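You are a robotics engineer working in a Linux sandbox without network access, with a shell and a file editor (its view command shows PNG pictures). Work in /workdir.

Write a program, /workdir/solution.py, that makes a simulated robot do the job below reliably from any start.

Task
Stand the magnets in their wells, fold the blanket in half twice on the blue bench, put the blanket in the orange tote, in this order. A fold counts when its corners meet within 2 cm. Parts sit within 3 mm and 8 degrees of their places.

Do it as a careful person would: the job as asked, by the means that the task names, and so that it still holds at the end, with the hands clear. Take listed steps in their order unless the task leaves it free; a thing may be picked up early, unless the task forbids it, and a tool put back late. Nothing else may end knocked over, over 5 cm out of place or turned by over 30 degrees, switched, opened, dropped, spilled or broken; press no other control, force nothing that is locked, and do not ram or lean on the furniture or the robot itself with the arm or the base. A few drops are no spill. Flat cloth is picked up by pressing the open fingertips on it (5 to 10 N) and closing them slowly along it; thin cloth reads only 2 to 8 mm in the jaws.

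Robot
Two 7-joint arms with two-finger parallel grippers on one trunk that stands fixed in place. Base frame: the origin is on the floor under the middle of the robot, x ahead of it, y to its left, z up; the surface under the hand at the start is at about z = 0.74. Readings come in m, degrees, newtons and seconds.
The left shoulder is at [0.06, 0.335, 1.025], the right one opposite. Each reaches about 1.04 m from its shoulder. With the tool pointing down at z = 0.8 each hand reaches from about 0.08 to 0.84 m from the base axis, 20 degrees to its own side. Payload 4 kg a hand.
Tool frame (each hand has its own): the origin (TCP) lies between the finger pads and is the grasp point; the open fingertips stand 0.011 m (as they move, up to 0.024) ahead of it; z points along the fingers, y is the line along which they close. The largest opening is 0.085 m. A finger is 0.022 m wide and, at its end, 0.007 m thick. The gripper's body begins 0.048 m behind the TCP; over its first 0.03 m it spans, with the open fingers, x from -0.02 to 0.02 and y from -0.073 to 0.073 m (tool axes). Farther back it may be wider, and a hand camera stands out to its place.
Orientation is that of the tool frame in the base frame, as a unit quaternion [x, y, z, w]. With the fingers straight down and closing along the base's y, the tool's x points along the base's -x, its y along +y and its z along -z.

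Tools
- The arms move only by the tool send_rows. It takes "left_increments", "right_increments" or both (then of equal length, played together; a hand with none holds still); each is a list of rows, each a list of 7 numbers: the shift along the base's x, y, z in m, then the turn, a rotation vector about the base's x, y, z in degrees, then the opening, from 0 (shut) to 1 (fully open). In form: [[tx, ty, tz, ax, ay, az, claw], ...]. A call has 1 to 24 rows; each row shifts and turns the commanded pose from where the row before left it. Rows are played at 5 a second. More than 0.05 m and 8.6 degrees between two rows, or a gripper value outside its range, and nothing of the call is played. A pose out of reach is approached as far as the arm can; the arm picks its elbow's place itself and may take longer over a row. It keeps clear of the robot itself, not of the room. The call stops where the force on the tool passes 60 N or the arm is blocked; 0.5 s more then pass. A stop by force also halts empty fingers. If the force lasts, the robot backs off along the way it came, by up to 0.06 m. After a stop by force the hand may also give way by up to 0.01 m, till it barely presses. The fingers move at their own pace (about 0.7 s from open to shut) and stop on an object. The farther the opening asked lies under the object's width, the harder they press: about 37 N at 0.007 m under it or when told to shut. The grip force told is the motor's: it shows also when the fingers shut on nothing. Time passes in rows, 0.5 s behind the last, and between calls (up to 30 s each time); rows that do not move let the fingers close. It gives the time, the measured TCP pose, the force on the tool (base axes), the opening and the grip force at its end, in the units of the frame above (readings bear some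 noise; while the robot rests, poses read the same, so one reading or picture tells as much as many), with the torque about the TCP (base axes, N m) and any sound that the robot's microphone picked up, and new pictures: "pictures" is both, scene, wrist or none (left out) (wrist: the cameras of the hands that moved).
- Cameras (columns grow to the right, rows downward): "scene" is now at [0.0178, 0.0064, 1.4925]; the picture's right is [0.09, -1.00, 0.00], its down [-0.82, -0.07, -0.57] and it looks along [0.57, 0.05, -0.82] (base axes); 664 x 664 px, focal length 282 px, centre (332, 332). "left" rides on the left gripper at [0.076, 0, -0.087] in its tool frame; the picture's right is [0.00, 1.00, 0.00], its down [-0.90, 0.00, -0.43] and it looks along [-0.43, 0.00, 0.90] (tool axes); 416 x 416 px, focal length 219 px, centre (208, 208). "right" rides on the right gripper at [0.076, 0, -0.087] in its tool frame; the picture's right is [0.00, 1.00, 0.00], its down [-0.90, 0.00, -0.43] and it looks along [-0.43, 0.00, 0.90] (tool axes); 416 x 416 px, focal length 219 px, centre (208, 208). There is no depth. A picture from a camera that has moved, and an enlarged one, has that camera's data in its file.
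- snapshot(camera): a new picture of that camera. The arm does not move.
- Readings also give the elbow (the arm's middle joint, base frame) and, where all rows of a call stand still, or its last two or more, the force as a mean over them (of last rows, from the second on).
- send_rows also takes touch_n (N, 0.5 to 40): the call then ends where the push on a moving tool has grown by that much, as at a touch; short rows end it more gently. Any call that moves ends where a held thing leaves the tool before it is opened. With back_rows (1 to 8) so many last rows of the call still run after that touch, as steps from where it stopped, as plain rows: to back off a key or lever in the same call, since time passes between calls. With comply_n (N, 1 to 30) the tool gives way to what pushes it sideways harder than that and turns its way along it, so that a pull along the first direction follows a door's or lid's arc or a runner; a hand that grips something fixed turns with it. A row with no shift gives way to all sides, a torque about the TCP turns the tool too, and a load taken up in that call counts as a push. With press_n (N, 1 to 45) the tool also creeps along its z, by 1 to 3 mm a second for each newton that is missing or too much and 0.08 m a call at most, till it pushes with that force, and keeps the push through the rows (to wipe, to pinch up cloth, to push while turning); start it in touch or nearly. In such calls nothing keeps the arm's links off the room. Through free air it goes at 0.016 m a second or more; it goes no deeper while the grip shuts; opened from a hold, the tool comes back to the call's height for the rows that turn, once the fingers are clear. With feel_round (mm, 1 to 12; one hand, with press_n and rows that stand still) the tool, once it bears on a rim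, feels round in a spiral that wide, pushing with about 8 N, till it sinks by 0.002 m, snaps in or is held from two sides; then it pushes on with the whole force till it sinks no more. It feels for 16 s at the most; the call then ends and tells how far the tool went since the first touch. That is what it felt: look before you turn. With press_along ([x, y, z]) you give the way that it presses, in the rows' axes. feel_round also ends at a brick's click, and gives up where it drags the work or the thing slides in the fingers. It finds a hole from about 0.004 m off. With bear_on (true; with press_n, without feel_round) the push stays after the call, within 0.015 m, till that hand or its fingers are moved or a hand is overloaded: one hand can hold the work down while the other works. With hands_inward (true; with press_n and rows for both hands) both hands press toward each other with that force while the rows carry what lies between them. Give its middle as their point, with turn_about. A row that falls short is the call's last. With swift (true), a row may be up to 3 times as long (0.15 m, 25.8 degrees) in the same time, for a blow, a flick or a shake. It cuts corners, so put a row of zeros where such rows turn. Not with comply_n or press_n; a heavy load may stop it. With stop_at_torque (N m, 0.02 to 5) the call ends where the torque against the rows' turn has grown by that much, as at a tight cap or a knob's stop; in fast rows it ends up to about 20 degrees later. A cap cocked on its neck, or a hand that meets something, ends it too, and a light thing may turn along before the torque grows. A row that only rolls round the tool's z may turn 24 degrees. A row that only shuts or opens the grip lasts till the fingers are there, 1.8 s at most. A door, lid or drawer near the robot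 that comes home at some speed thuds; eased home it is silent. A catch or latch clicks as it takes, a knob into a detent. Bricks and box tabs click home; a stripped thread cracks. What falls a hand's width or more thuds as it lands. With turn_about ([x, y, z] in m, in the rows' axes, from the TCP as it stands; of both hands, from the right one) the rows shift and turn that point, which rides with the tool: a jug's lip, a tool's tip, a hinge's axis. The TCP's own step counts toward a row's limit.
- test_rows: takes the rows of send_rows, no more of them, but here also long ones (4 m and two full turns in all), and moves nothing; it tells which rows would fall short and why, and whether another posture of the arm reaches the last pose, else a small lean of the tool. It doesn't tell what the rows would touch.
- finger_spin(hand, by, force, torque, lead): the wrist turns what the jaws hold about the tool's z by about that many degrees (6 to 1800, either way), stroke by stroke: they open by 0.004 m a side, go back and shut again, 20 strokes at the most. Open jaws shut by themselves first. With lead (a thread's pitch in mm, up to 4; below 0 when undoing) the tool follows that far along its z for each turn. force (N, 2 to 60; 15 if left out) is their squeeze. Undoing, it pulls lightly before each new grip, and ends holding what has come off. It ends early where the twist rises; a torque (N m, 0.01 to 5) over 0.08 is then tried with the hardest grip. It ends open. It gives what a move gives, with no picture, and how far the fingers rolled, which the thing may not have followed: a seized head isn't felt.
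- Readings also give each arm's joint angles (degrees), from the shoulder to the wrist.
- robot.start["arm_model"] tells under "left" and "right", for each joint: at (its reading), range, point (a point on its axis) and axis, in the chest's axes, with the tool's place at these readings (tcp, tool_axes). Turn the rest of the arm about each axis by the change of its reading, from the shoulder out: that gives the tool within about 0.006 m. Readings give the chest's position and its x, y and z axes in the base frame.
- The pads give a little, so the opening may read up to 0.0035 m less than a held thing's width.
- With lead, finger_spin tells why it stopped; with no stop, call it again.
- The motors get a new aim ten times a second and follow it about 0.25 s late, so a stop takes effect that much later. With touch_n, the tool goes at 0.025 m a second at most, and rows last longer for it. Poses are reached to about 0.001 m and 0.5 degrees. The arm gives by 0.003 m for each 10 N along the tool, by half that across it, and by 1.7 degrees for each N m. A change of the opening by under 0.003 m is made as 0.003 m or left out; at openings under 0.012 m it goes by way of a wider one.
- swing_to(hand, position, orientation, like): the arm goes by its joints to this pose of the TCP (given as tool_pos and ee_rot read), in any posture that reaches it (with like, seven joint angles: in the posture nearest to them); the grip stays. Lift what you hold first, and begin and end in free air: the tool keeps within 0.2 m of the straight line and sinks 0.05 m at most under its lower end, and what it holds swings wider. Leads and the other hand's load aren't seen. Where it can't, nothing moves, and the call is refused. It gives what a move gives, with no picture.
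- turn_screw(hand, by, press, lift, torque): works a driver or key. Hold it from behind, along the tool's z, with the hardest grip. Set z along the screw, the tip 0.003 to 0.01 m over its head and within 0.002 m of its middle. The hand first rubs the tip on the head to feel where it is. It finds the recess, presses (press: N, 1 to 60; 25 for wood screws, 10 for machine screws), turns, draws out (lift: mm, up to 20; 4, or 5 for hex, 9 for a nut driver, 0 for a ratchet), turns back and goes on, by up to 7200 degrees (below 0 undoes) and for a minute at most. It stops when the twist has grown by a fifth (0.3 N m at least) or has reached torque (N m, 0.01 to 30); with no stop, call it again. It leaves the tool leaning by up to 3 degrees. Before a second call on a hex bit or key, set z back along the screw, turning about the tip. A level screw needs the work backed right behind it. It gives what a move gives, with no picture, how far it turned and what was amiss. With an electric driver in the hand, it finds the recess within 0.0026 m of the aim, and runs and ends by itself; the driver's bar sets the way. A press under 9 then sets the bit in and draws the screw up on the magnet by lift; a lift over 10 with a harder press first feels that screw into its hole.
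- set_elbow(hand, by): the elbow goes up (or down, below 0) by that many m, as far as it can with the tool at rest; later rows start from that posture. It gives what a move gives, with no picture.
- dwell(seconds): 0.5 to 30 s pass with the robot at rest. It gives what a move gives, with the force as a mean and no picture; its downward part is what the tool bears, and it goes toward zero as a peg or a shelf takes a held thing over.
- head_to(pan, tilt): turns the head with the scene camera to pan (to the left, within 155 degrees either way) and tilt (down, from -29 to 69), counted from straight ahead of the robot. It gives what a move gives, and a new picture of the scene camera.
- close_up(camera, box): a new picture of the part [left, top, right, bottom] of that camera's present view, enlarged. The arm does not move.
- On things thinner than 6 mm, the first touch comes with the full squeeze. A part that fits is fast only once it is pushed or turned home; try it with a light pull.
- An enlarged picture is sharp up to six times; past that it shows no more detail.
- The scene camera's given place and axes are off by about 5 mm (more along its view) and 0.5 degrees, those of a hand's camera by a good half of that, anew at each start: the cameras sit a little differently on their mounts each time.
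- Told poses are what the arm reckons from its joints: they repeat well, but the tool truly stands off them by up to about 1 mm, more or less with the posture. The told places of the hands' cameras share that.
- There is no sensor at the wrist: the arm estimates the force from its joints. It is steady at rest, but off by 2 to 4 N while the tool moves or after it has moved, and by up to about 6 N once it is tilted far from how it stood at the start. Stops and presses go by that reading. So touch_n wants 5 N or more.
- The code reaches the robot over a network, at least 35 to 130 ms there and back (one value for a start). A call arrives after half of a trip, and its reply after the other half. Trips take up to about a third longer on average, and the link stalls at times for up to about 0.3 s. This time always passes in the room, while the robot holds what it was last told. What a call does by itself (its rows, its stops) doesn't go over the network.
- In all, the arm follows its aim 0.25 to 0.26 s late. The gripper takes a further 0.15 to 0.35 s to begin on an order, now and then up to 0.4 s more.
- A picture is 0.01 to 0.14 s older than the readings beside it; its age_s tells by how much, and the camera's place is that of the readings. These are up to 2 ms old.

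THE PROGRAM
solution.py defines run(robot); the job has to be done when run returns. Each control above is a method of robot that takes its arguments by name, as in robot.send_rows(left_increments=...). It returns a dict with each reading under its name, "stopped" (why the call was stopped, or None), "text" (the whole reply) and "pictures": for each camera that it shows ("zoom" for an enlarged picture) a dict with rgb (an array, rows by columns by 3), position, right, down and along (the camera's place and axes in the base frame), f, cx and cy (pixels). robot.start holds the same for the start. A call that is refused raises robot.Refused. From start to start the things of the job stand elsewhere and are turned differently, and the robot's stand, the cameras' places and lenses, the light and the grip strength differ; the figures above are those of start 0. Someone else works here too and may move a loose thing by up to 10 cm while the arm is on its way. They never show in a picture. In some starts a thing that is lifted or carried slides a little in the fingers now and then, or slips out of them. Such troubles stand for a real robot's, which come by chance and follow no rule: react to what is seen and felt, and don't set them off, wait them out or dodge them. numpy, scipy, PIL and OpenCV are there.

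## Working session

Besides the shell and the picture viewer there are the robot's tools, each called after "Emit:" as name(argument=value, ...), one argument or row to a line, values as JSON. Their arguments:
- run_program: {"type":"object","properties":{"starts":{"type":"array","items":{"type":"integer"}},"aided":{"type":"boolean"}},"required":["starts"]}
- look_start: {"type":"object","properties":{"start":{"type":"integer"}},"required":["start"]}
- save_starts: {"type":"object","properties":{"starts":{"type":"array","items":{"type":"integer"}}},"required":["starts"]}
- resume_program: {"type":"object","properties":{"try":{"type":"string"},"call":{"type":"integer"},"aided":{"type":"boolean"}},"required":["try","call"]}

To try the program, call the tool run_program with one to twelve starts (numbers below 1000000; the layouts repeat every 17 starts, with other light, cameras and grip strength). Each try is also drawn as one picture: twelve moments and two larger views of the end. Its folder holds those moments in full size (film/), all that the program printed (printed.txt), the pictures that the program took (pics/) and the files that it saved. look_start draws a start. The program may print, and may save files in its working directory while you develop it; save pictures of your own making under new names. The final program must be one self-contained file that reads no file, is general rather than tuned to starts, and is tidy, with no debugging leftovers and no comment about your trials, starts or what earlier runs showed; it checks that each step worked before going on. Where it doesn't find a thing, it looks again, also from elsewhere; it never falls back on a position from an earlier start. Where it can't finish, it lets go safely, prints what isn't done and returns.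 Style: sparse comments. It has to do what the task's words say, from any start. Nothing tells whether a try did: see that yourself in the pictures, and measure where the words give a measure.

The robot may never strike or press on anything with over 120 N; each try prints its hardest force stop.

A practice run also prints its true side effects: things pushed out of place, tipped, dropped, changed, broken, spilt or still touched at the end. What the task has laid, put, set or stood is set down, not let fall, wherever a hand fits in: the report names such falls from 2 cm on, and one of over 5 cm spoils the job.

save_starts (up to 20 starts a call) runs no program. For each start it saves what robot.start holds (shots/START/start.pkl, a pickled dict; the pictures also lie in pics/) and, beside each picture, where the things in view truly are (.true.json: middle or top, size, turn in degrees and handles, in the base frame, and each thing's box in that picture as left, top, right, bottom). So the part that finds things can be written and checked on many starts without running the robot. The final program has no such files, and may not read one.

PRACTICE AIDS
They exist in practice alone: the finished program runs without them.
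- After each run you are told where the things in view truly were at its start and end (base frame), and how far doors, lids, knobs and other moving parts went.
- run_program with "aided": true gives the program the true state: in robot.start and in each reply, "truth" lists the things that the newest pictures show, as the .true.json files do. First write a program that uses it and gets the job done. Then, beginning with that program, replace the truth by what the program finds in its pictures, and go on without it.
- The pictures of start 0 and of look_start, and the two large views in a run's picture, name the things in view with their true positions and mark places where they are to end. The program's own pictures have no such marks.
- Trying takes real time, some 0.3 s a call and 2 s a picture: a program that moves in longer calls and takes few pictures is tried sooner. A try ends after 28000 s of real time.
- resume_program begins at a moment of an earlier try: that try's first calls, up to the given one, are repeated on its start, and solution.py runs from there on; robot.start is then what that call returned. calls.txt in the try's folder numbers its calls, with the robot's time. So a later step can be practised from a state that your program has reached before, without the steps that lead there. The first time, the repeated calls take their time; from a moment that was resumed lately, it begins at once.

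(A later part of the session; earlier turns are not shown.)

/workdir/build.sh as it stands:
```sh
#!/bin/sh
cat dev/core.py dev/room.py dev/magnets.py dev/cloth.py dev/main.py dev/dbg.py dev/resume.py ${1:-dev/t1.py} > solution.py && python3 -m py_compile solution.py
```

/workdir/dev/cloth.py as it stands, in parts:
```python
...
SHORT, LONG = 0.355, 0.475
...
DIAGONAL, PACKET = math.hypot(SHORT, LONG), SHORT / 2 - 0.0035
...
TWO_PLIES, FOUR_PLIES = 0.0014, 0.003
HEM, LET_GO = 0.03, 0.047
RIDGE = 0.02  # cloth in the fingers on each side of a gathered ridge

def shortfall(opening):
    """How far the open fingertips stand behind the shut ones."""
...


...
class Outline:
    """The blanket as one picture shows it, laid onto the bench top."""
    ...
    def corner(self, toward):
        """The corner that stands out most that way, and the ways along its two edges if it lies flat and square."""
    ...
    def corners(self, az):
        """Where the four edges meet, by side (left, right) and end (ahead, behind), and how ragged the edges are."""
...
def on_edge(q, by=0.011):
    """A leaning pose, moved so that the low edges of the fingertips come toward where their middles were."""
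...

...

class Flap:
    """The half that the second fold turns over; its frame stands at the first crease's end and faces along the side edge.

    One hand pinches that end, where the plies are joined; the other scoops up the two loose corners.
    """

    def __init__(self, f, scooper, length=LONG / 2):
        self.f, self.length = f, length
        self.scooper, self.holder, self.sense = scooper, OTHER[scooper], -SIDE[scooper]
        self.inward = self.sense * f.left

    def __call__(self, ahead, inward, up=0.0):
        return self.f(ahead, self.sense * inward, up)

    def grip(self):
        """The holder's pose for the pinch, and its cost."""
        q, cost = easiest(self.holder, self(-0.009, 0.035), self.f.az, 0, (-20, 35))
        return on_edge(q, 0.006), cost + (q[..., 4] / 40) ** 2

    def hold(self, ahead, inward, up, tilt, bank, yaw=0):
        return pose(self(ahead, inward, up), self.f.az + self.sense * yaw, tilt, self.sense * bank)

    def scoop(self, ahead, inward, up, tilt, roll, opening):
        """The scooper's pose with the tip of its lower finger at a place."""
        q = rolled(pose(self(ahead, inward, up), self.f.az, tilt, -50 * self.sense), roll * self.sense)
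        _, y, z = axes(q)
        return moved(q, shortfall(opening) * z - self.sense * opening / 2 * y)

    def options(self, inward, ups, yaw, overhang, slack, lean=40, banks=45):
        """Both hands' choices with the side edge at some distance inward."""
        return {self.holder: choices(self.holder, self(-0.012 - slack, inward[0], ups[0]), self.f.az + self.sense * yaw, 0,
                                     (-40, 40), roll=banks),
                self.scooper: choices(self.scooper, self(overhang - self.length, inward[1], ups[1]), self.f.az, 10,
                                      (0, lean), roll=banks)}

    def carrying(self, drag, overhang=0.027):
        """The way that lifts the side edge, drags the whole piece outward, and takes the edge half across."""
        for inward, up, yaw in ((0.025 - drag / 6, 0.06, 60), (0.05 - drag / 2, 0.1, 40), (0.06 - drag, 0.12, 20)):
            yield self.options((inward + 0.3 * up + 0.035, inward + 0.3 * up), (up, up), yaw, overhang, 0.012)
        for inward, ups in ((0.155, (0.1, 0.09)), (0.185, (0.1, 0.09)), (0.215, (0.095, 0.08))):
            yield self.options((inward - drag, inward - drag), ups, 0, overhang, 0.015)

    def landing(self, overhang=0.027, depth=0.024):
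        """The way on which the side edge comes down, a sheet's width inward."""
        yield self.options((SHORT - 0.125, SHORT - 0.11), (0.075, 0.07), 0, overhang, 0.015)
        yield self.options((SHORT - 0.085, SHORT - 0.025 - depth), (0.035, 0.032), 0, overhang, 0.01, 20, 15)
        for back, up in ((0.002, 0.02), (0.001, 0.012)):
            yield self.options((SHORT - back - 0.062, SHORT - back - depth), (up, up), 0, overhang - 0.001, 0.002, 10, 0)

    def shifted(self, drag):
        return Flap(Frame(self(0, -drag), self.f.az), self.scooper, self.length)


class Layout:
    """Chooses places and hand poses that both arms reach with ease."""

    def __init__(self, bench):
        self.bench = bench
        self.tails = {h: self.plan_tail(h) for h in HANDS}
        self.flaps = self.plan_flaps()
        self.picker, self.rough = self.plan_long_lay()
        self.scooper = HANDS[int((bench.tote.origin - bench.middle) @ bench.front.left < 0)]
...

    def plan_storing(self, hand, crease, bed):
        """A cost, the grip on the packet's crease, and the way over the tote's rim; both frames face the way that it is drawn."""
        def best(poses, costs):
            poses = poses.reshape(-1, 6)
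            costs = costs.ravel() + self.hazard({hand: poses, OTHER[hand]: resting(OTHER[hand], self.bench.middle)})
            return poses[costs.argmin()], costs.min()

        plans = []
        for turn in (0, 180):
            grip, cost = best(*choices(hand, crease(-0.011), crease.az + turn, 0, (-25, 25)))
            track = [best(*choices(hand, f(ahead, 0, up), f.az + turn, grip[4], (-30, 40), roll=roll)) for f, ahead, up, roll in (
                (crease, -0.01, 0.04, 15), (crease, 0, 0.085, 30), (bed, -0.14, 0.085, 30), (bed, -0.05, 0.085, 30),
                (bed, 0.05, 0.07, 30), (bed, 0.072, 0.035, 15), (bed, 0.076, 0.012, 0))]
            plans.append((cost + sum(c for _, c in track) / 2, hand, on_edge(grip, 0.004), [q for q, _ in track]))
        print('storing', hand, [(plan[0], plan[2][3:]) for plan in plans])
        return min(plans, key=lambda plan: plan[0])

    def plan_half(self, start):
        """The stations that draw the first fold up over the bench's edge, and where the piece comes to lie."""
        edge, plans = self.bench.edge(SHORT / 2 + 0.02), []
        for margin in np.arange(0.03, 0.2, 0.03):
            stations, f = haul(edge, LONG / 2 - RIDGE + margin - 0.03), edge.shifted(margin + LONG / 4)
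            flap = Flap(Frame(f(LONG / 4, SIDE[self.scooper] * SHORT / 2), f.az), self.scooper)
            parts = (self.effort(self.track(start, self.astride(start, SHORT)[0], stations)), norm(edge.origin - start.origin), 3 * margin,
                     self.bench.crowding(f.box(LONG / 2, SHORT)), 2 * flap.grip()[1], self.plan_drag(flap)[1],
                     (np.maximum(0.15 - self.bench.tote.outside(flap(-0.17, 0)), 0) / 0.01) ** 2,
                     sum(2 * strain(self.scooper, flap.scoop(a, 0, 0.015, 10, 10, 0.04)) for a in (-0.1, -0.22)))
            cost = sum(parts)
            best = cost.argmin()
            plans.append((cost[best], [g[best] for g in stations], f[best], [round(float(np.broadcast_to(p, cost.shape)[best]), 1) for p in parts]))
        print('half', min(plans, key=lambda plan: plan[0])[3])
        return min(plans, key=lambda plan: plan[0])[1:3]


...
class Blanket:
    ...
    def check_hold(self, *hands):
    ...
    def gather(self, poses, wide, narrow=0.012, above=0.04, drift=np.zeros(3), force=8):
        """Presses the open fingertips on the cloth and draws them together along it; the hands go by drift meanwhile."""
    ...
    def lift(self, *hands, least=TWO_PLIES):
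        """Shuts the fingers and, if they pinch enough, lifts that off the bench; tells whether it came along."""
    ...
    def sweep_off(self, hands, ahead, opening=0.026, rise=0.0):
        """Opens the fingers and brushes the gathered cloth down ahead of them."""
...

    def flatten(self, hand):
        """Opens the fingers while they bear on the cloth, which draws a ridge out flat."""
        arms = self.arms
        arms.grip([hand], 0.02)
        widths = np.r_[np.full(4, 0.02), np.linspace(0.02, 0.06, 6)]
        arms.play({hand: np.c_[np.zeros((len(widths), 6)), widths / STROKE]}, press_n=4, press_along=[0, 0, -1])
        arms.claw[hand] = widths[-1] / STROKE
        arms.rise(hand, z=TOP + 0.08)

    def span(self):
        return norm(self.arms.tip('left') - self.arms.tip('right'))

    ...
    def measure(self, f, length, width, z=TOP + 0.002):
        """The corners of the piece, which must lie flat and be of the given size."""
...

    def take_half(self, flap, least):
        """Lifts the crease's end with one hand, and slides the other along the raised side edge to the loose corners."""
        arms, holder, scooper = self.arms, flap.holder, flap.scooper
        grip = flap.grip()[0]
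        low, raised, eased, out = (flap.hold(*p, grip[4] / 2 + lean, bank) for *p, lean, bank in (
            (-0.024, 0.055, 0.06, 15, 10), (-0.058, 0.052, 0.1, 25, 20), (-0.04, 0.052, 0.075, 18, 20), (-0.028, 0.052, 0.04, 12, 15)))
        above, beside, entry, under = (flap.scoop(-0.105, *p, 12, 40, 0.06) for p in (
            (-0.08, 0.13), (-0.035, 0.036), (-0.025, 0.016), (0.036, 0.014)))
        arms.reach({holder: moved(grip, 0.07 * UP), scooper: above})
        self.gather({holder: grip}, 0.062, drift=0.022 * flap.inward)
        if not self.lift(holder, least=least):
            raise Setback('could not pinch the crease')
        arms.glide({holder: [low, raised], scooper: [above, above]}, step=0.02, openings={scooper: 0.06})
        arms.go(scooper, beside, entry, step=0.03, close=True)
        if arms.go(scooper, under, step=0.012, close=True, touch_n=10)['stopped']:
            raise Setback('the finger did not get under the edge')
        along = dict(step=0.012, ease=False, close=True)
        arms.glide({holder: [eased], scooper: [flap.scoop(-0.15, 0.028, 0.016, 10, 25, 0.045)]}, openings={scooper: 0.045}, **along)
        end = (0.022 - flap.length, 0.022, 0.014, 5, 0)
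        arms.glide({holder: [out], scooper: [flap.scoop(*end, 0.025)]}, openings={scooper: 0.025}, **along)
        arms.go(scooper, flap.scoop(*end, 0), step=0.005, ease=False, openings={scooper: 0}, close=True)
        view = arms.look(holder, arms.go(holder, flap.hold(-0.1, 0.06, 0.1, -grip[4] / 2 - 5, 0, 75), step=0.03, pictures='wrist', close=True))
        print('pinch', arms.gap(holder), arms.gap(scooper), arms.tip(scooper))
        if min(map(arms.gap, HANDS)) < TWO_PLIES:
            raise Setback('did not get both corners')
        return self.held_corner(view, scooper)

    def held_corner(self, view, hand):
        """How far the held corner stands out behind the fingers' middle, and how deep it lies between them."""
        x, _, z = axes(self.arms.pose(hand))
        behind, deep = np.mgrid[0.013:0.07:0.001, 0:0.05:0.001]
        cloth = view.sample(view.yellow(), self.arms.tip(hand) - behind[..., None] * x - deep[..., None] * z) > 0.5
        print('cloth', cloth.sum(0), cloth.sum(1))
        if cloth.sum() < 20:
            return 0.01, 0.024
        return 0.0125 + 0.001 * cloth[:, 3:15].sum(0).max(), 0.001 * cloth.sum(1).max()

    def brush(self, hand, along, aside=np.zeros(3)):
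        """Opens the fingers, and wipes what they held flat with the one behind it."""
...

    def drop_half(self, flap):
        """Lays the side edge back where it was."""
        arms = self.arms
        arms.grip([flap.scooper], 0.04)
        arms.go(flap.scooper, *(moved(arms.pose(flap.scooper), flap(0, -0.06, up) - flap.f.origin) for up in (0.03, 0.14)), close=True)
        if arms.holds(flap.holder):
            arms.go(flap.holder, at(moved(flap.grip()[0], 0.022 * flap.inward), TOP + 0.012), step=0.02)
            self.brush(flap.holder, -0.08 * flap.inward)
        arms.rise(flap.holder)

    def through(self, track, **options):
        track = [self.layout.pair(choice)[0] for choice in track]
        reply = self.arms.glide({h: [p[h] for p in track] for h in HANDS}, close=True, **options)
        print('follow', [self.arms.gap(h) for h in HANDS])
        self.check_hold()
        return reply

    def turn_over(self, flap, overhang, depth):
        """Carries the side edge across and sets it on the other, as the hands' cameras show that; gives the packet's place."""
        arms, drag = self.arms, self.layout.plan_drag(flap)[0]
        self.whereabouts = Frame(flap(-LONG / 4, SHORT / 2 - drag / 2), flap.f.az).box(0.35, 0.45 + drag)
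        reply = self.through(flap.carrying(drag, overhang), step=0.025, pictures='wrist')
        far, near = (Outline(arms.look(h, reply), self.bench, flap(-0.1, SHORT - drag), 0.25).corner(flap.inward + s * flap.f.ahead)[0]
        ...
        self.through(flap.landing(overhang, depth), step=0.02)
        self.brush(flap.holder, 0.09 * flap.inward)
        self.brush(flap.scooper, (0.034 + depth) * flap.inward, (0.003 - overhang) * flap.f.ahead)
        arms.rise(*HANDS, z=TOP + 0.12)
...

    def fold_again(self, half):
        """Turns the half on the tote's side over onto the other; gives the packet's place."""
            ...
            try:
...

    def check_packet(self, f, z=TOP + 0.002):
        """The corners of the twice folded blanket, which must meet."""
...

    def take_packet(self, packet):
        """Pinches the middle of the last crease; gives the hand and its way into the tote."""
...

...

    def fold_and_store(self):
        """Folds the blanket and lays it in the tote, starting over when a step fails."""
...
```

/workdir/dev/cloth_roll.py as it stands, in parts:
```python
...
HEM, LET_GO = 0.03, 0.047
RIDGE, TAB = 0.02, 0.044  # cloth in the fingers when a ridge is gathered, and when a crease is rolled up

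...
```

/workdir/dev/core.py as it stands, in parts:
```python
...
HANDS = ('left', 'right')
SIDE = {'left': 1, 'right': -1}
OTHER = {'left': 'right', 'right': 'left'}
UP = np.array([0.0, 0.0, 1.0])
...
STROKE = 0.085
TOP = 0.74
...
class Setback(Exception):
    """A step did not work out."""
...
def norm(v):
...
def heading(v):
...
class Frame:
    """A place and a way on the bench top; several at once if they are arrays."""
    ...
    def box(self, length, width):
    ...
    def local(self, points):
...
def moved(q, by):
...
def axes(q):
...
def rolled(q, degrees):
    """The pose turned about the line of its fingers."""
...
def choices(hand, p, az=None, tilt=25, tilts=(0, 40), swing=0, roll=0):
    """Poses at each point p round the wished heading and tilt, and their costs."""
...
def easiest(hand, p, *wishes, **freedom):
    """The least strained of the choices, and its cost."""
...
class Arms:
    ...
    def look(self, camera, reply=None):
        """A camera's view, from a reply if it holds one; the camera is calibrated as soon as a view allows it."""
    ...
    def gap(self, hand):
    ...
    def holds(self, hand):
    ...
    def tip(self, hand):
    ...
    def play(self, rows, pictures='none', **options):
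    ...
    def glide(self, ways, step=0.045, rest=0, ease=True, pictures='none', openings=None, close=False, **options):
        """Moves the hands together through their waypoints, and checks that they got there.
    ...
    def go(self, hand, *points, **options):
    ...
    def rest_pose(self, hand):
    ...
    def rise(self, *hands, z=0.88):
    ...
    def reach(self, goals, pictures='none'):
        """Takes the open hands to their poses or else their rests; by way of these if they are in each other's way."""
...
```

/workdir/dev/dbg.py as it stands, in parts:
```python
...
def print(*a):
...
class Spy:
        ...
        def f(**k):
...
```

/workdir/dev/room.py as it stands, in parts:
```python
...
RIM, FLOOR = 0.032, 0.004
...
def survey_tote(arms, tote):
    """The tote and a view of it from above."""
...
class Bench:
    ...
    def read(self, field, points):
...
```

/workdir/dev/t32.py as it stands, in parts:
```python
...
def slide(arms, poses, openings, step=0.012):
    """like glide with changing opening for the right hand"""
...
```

View /workdir/v/a.png

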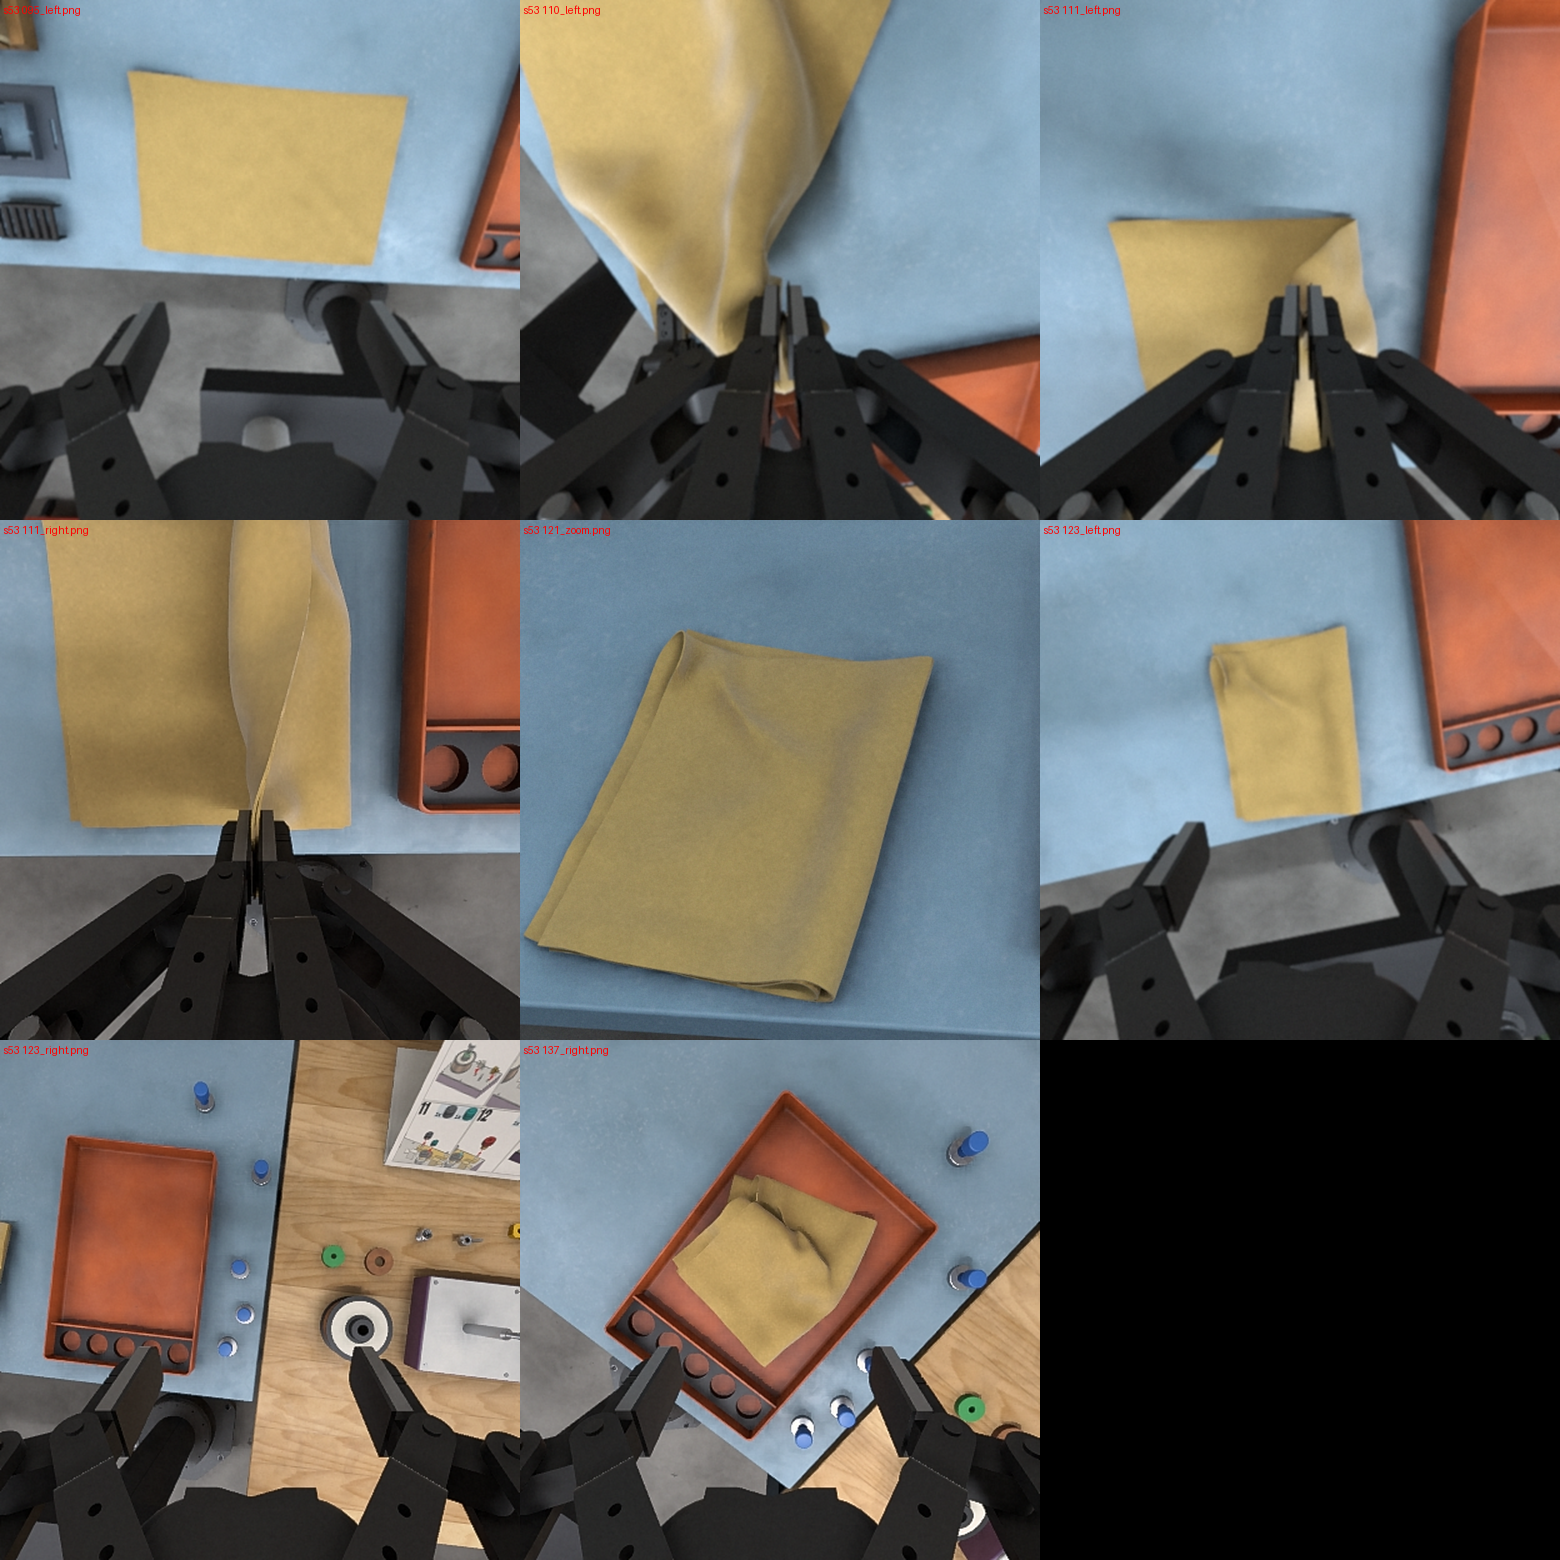

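```bash
cd /workdir; cp dev/cloth.py dev/cloth_cross2.py; cat > /tmp/e5.py <<'EOF'
import re
s=open('dev/cloth.py').read()
def between(a,b,new):
    global s
    i=s.index(a); j=s.index(b,i)
    s=s[:i]+new+s[j:]
s=s.replace("RIDGE = 0.02  # cloth in the fingers on each side of a gathered ridge","RIDGE, TAB = 0.02, 0.044  # cloth in the fingers when a ridge is gathered, and when a crease is rolled up")
between('class Flap:','class Layout:','''class Flap:
    """Folded cloth by its edge on the scooper's side; the frame stands at that edge's far end and faces along it.

    The holder lifts the far end, where the plies are joined, so that the scooper gets a finger under all of them.
    """
    ACROSS, ROLL, END = (-0.009, 0.035, 0), (-0.016, 0.012, 90), (-0.03, 0.016, 0)

    def __init__(self, f, scooper, length=LONG / 2):
        self.f, self.length = f, length
        self.scooper, self.holder, self.sense = scooper, OTHER[scooper], -SIDE[scooper]
        self.inward = self.sense * f.left

    def __call__(self, ahead, inward, up=0.0):
        return self.f(ahead, self.sense * inward, up)

    def pose(self, ahead, inward, up, tilt, bank, yaw=0):
        return pose(self(ahead, inward, up), self.f.az + self.sense * yaw, tilt, self.sense * bank)

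    def grip(self, ahead, inward, yaw):
        """The holder's pose for a pinch, and its cost."""
        q, cost = easiest(self.holder, self(ahead, inward), self.f.az + self.sense * yaw, 0, (-35, 35))
        return on_edge(q, 0.007), cost + (q[..., 4] / 30) ** 2

    def scoop(self, ahead, inward, up, tilt, roll, opening):
        """The scooper's pose with the tip of its lower finger at a place."""
        q = rolled(self.pose(ahead, inward, up, tilt, -50), roll * self.sense)
        _, y, z = axes(q)
        return moved(q, shortfall(opening) * z - self.sense * opening / 2 * y)

    def options(self, inward, ups, yaw, overhang, slack, lean=40, banks=45):
        """Both hands' choices with the side edge at some distance inward."""
        tilt = self.grip(*self.ROLL)[0][..., 4:5]
        q, cost = choices(self.holder, self(-TAB - slack, inward[0], ups[0]), self.f.az + self.sense * yaw, 0, (-40, 40), roll=45)
        return {self.holder: (q, cost + ((q[..., 4] - tilt) / 70) ** 2),
                self.scooper: choices(self.scooper, self(overhang - self.length, inward[1], ups[1]), self.f.az, 10,
                                      (0, lean), roll=banks)}

    def carrying(self, drag, overhang=0.027):
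        """The way that lifts the side edge, drags the whole piece outward, and turns the tab half over."""
        for inward, up in ((0.025 - drag / 6, 0.06), (0.05 - drag / 2, 0.1), (0.06 - drag, 0.12)):
            yield self.options((inward, inward + 0.3 * up), (up, up), 90, overhang, 0.01)
        for inward, ups, yaw in ((0.155, (0.15, 0.1), 60), (0.185, (0.155, 0.1), 10), (0.215, (0.14, 0.1), -40)):
            yield self.options((inward - drag, inward - drag), ups, yaw, overhang, 0.03)

    def landing(self, overhang=0.027, depth=0.024):
        """The way on which the side edge comes down, a sheet's width inward, slanting so that it does not slide."""
        yield self.options((SHORT - 0.1, SHORT - 0.072 - depth), (0.11, 0.085), -90, overhang, 0.03)
        yield self.options((SHORT - 0.04, SHORT - 0.035 - depth), (0.052, 0.05), -90, overhang, 0.025, 20, 15)
        yield self.options((SHORT - 0.008, SHORT - 0.007 - depth), (0.02, 0.022), -90, overhang - 0.001, 0.012, 10, 0)

    def shifted(self, drag):
        return Flap(Frame(self(0, -drag), self.f.az), self.scooper, self.length)


''')
between('    def plan_storing(','    def plan_half(','')
s=s.replace('2 * flap.grip()[1]','flap.grip(*flap.ACROSS)[1] + flap.grip(*flap.ROLL)[1]')
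between('    def flatten(','    def span(','''    def flatten(self, hand, wide, drift):
        """Opens the fingers while they bear on the cloth, which draws a ridge out flat."""
        self.arms.grip([hand], 0.012)
        self.arms.claw[hand] = wide / STROKE
        rows = np.c_[np.tile(drift / 6, (6, 1)), np.zeros((6, 3)), np.linspace(0.012, wide, 7)[1:] / STROKE]
        self.arms.play({hand: np.r_[[[0] * 6 + [0.012 / STROKE]] * 3, rows]}, press_n=5, press_along=[0, 0, -1])

''')
between('    def take_half(','    def held_corner(','''    def take_corners(self, flap):
        """Lifts the crease's end with one hand, and slides the other along the raised side edge to the loose corners."""
        arms, holder, scooper = self.arms, flap.holder, flap.scooper
        grip = flap.grip(*flap.ACROSS)[0]
        low, raised, eased, out = (flap.pose(*p, grip[4] / 2 + lean, bank) for *p, lean, bank in (
            (-0.024, 0.055, 0.06, 15, 10), (-0.058, 0.052, 0.1, 25, 20), (-0.04, 0.052, 0.075, 18, 20), (-0.028, 0.052, 0.035, 12, 12)))
        above, beside, entry, under = (flap.scoop(-0.105, *p, 12, 40, 0.06) for p in (
            (-0.08, 0.13), (-0.04, 0.036), (-0.03, 0.016), (0.03, 0.014)))
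        arms.reach({holder: moved(grip, 0.07 * UP), scooper: above})
        self.gather({holder: grip}, 0.062, drift=0.022 * flap.inward)
        if not self.lift(holder):
            raise Setback('could not pinch the crease')
        arms.glide({holder: [low, raised], scooper: [above, above]}, step=0.02, openings={scooper: 0.06})
        arms.go(scooper, beside, entry, step=0.03, close=True)
        if arms.go(scooper, under, step=0.012, close=True, touch_n=10)['stopped']:
            raise Setback('the finger did not get under the edge')
        along = dict(step=0.012, ease=False, close=True)
        arms.glide({holder: [eased], scooper: [flap.scoop(-0.15, 0.023, 0.016, 10, 25, 0.045)]}, openings={scooper: 0.045}, **along)
        end = (0.022 - flap.length, 0.017, 0.014, 5, 0)
        arms.glide({holder: [out], scooper: [flap.scoop(*end, 0.025)]}, openings={scooper: 0.025}, **along)
        down = pose(flap(-0.024, 0.052, 0.008 + 0.00018 * abs(grip[4])), *grip[3:])
        arms.glide({holder: [out, down], scooper: [flap.scoop(*end, 0)] * 2}, step=0.008, ease=False, openings={scooper: 0}, close=True)
        self.flatten(holder, 0.06, -0.022 * flap.inward)
        print('pinch', arms.gap(holder), arms.gap(scooper), arms.tip(scooper))
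        if arms.gap(scooper) < TWO_PLIES:
            raise Setback('did not get both corners')

    def take_tab(self, flap):
        """Looks at the side edge and rolls up the crease's end; gives the flap as it lies now, and how its corner is held."""
        arms, holder = self.arms, flap.holder
        for _ in range(2):
            arms.claw[holder] = 1.0
            tilt = flap.grip(*flap.ROLL)[0][4]
            ways = moved(arms.pose(holder), 0.07 * UP), flap.pose(-0.115, 0.04, 0.15, tilt - 5, 0, 90)
            view = arms.look(holder, arms.go(holder, *ways, pictures='wrist', close=True))
            end = Outline(view, self.bench, flap(0, 0.03), 0.1).corner(flap.f.ahead - flap.inward)[0]
            print('end', flap.f.local(end))
            flap = Flap(Frame(end, flap.f.az), flap.scooper, flap.length)
            grip = flap.grip(*flap.ROLL)[0]
            arms.go(holder, moved(grip, 0.06 * UP), close=True)
            self.gather({holder: grip}, 0.056, drift=-0.026 * flap.f.ahead)
            if self.lift(holder):
                return flap, *self.held_corner(view, flap.scooper)
        raise Setback('could not roll up the crease')

''')
between('    def drop_half(','    def through(','''    def leave(self, flap):
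        """Lets the edge go where it was."""
        arms = self.arms
        arms.grip([flap.scooper], 0.04)
        arms.go(flap.scooper, *(moved(arms.pose(flap.scooper), up * UP - 0.06 * flap.inward) for up in (0.03, 0.14)), close=True)
        if arms.holds(flap.holder):
            arms.go(flap.holder, flap.pose(-0.02, 0.045, 0.02, arms.pose(flap.holder)[4] / 2, 0), step=0.02)
            self.sweep_off([flap.holder], -0.05 * flap.inward, 0.03)
        arms.rise(flap.holder)

''')
s=s.replace("        self.brush(flap.holder, 0.09 * flap.inward)\n","        self.sweep_off([flap.holder], 0.06 * flap.f.ahead, 0.009, -0.008)\n")
between('    def fold_again(','    def check_packet(','''    def edge_of(self, corners):
        far, near = corners[HANDS.index(self.layout.scooper)]
        return Flap(Frame(far, heading(far - near)), self.layout.scooper, norm(far - near))

    def fold_again(self, half):
        """Turns the half on the tote's side over onto the other; gives the packet's place."""
        for _ in range(3):
            flap = self.edge_of(self.measure(half, LONG / 2, SHORT))
            try:
                self.take_corners(flap)
                hold = self.take_tab(flap)
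            except Setback as setback:
                print('SETBACK', setback, self.arms.now['time'])
                self.leave(flap)
            else:
                return self.turn_over(*hold)
        raise Setback('could not take up the side edge')

''')
between('    def take_packet(','    def fold_and_store(','''    def take_packet(self, flap):
        """Lifts the last crease by its far end, and takes its middle between the scooper's fingers."""
        arms, holder, scooper = self.arms, flap.holder, flap.scooper
        grip = flap.grip(*flap.END)[0]
        low, raised = (flap.pose(*p, grip[4] / 2 + lean, bank) for *p, lean, bank in ((-0.035, 0.042, 0.05, 8, 10), (-0.05, 0.046, 0.1, 20, 20)))
        above, *under = (flap.scoop(-0.12, *p, 10, 20, 0.06) for p in ((-0.06, 0.13), (-0.03, 0.05), (0.003, 0.022), (0.032, 0.02)))
        arms.reach({holder: moved(grip, 0.07 * UP), scooper: above})
        self.gather({holder: grip}, 0.06, 0.016, drift=0.024 * flap.inward)
        if not self.lift(holder):
            raise Setback('could not pinch the folded blanket')
        arms.glide({holder: [low, raised], scooper: [above, above]}, step=0.02, openings={scooper: 0.06}, close=True, pictures='both')
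        arms.go(scooper, *under, step=0.02, close=True, pictures='both')
        arms.grip([scooper], 0)
        arms.glide({holder: [low], scooper: [flap.pose(-0.125, 0.05, 0.045, 10, -45)]}, step=0.02, close=True, pictures='both')
        print('pinch', arms.gap(holder), arms.gap(scooper), arms.tip(scooper))
        if arms.gap(scooper) < FOUR_PLIES:
            raise Setback('could not take up the folded blanket')
        arms.grip([holder], 0.05)
        arms.go(holder, moved(low, 0.1 * UP), arms.rest_pose(holder), close=True, pictures='both')

    def put_away(self, packet):
        """Draws the packet by its crease over the tote's rim."""
        arms, hand = self.arms, self.layout.scooper
        self.bench.tote = survey_tote(arms, self.bench.tote)[0]
        for _ in range(3):
            flap = self.edge_of(self.check_packet(packet))
            try:
                self.take_packet(flap)
                break
            except Setback as setback:
                print('SETBACK', setback, self.arms.now['time'])
                self.leave(flap)
        self.check_hold(hand)
        place = self.place()
        bed = Flap(Frame(place(0, SIDE[hand] * PACKET / 2), place.az), hand)
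        self.whereabouts = Frame((packet.origin + place.origin) / 2, packet.az).box(0.4, 0.55)
        arms.go(hand, flap.pose(-0.12, 0.035, 0.08, 10, -45), *(bed.pose(0, *p, 10, bank) for *p, bank in (
            (0.25, 0.08, -45), (0.13, 0.08, -45), (0.06, 0.05, -38), (0.042, 0.022, -30))), step=0.02, pictures='both')
        print('follow', [self.arms.gap(h) for h in HANDS])
        self.check_hold(hand)
        arms.grip([hand], 0.03)
        arms.go(hand, bed.pose(0, 0.012, 0.04, 10, -25), bed.pose(0, 0, 0.12, 10, -10), step=0.015)
        self.check_packet(place, TOP + FLOOR + 0.002)

''')
open('dev/cloth.py','w').write(s)
EOF
python3 /tmp/e5.py; grep -n "\.hold(\|take_half\|drop_half\|flap.grip()" dev/cloth.py; grep -n "FLOOR" dev/*.py | grep -v "cloth\|_v1\|dev/t" | head -3; sed -n '/def brush/,/def through/p' dev/cloth.py; ./build.sh dev/t33.py
```

```text
dev/chk6.py:5:    for hands in (HANDS,HANDS[::-1],['right']): L.plan_storing(Frame(tote(u,v),tote.az-90),Frame(tote(0.03,0,FLOOR),tote.az-90),hands)
dev/magnets.py:69:            seen = [p.middle for p in knobs(close, FLOOR + KNOB_LEVEL)]
dev/magnets.py:89:        return FLOOR * (self.tote.outside(magnet) < 0)
    def brush(self, hand, along, aside=np.zeros(3)):
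        """Opens the fingers, and wipes what they held flat with the one behind it."""
        q = self.arms.pose(hand)
        lean = np.r_[0, 0, 0.0004, 0, 0, axes(q)[1] @ unit(along)]
        low = at(q, TOP + 0.008 + 0.00018 * abs(q[4]))
        self.arms.go(hand, moved(q, 0.02 * unit(along)) + 3 * lean, step=0.005, ease=False, openings={hand: 0.04}, close=True)
        self.arms.go(hand, moved(low, 0.55 * along + aside / 3) + 6 * lean, moved(low, along + aside) + 10 * lean,
                     moved(low, along + aside + 0.04 * UP) + 15 * lean, step=0.015, ease=False, close=True)

    def leave(self, flap):
        """Lets the edge go where it was."""
        arms = self.arms
        arms.grip([flap.scooper], 0.04)
        arms.go(flap.scooper, *(moved(arms.pose(flap.scooper), up * UP - 0.06 * flap.inward) for up in (0.03, 0.14)), close=True)
        if arms.holds(flap.holder):
            arms.go(flap.holder, flap.pose(-0.02, 0.045, 0.02, arms.pose(flap.holder)[4] / 2, 0), step=0.02)
            self.sweep_off([flap.holder], -0.05 * flap.inward, 0.03)
        arms.rise(flap.holder)

    def through(self, track, **options):
```

```bash
cd /workdir && ls dev && wc -l dev/*.py | tail -50 && cat dev/t33.py && cat build.sh
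```

```text
base0.py
base1.py
bench_truth.py
chk3.py
chk5.py
chk6.py
chk7.py
chk8.py
chk9.py
chk_plan.py
chk_plan2.py
cloth.py
cloth_cross.py
cloth_cross2.py
cloth_old.py
cloth_roll.py
cloth_v082.py
cloth_v10.py
cloth_v11.py
cloth_v12.py
cloth_v13.py
cloth_v14.py
cloth_v2.py
cloth_v3.py
cloth_v4.py
cloth_v5.py
cloth_v6.py
cloth_v7.py
cloth_v8.py
cloth_v9.py
core.py
core_v2.py
core_v3.py
core_v4.py
core_v5.py
core_v6.py
dbg.py
e1.py
e2.py
e3.py
e4.py
e5.py
e6.py
f1.py
f2.py
hang.py
lg.sh
magnets.py
magnets_v1.py
main.py
mont.py
odd.py
off.py
pics.py
resume.py
room.py
room_v1.py
s2.sh
skew.py
sp.py
sub.py
sum.sh
t1.py
t10.py
t11.py
t12.py
t13.py
t14.py
t15.py
t16.py
t17.py
t18.py
t19.py
t2.py
t20.py
t21.py
t22.py
t23.py
t24.py
t25.py
t26.py
t27.py
t28.py
t29.py
t3.py
t30.py
t31.py
t32.py
t33.py
t4.py
t5.py
t6.py
t7.py
t8.py
t9.py
tr.py
    20 dev/f2.py
    10 dev/hang.py
   252 dev/magnets.py
   243 dev/magnets_v1.py
    31 dev/main.py
    13 dev/mont.py
    11 dev/odd.py
    22 dev/off.py
    13 dev/pics.py
    26 dev/resume.py
   152 dev/room.py
   141 dev/room_v1.py
    18 dev/skew.py
    26 dev/sp.py
     6 dev/sub.py
    16 dev/t1.py
    38 dev/t10.py
    43 dev/t11.py
    15 dev/t12.py
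    12 dev/t13.py
    45 dev/t14.py
    37 dev/t15.py
    39 dev/t16.py
    32 dev/t17.py
    26 dev/t18.py
    43 dev/t19.py
    18 dev/t2.py
    13 dev/t20.py
    54 dev/t21.py
    61 dev/t22.py
    58 dev/t23.py
    55 dev/t24.py
    57 dev/t25.py
    43 dev/t26.py
    56 dev/t27.py
    19 dev/t28.py
    36 dev/t29.py
    14 dev/t3.py
    26 dev/t30.py
    37 dev/t31.py
    95 dev/t32.py
    25 dev/t33.py
    46 dev/t4.py
    25 dev/t5.py
    41 dev/t6.py
    57 dev/t7.py
    27 dev/t8.py
    26 dev/t9.py
    21 dev/tr.py
 18808 total

def run(robot):
    robot = Spy(robot)
    try:
        arms, bench = resumed(robot, (0.62, -0.065))
        b = Blanket(arms, bench, 0.0275)
        arms.reach({}, 'both')
        q = pose([0.555, 0.44, TOP], -90, 0)
        arms.reach({'left': moved(q, 0.05 * UP)})
        arms.go('left', moved(q, -0.008 * UP))
        press = dict(press_n=6, press_along=[0, 0, -1])
        arms.play({'left': [[0] * 6 + [1]] * 3 + [[0, 0.012, 0, 0, 0, 0, 1]] * 6}, **press)
        arms.rise('left')
        arms.reach({}, 'both')
        mid = robot.corners().mean(0) + [0.115, 0, 0]
        f = b.fold_again(Frame(at(mid, TOP), 0.0))
        arms.reach({}, 'both')
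        zoom(robot, arms, f.origin)
        state(robot, arms, 'RES fold2', f)
        b.put_away(f)
        arms.reach({}, 'both')
        zoom(robot, arms, b.place().origin, 0.2)
        state(robot, arms, 'RES tote', f)
    except Exception:
        print(_tb.format_exc())
#!/bin/sh
cat dev/core.py dev/room.py dev/magnets.py dev/cloth.py dev/main.py dev/dbg.py dev/resume.py ${1:-dev/t1.py} > solution.py && python3 -m py_compile solution.py
```

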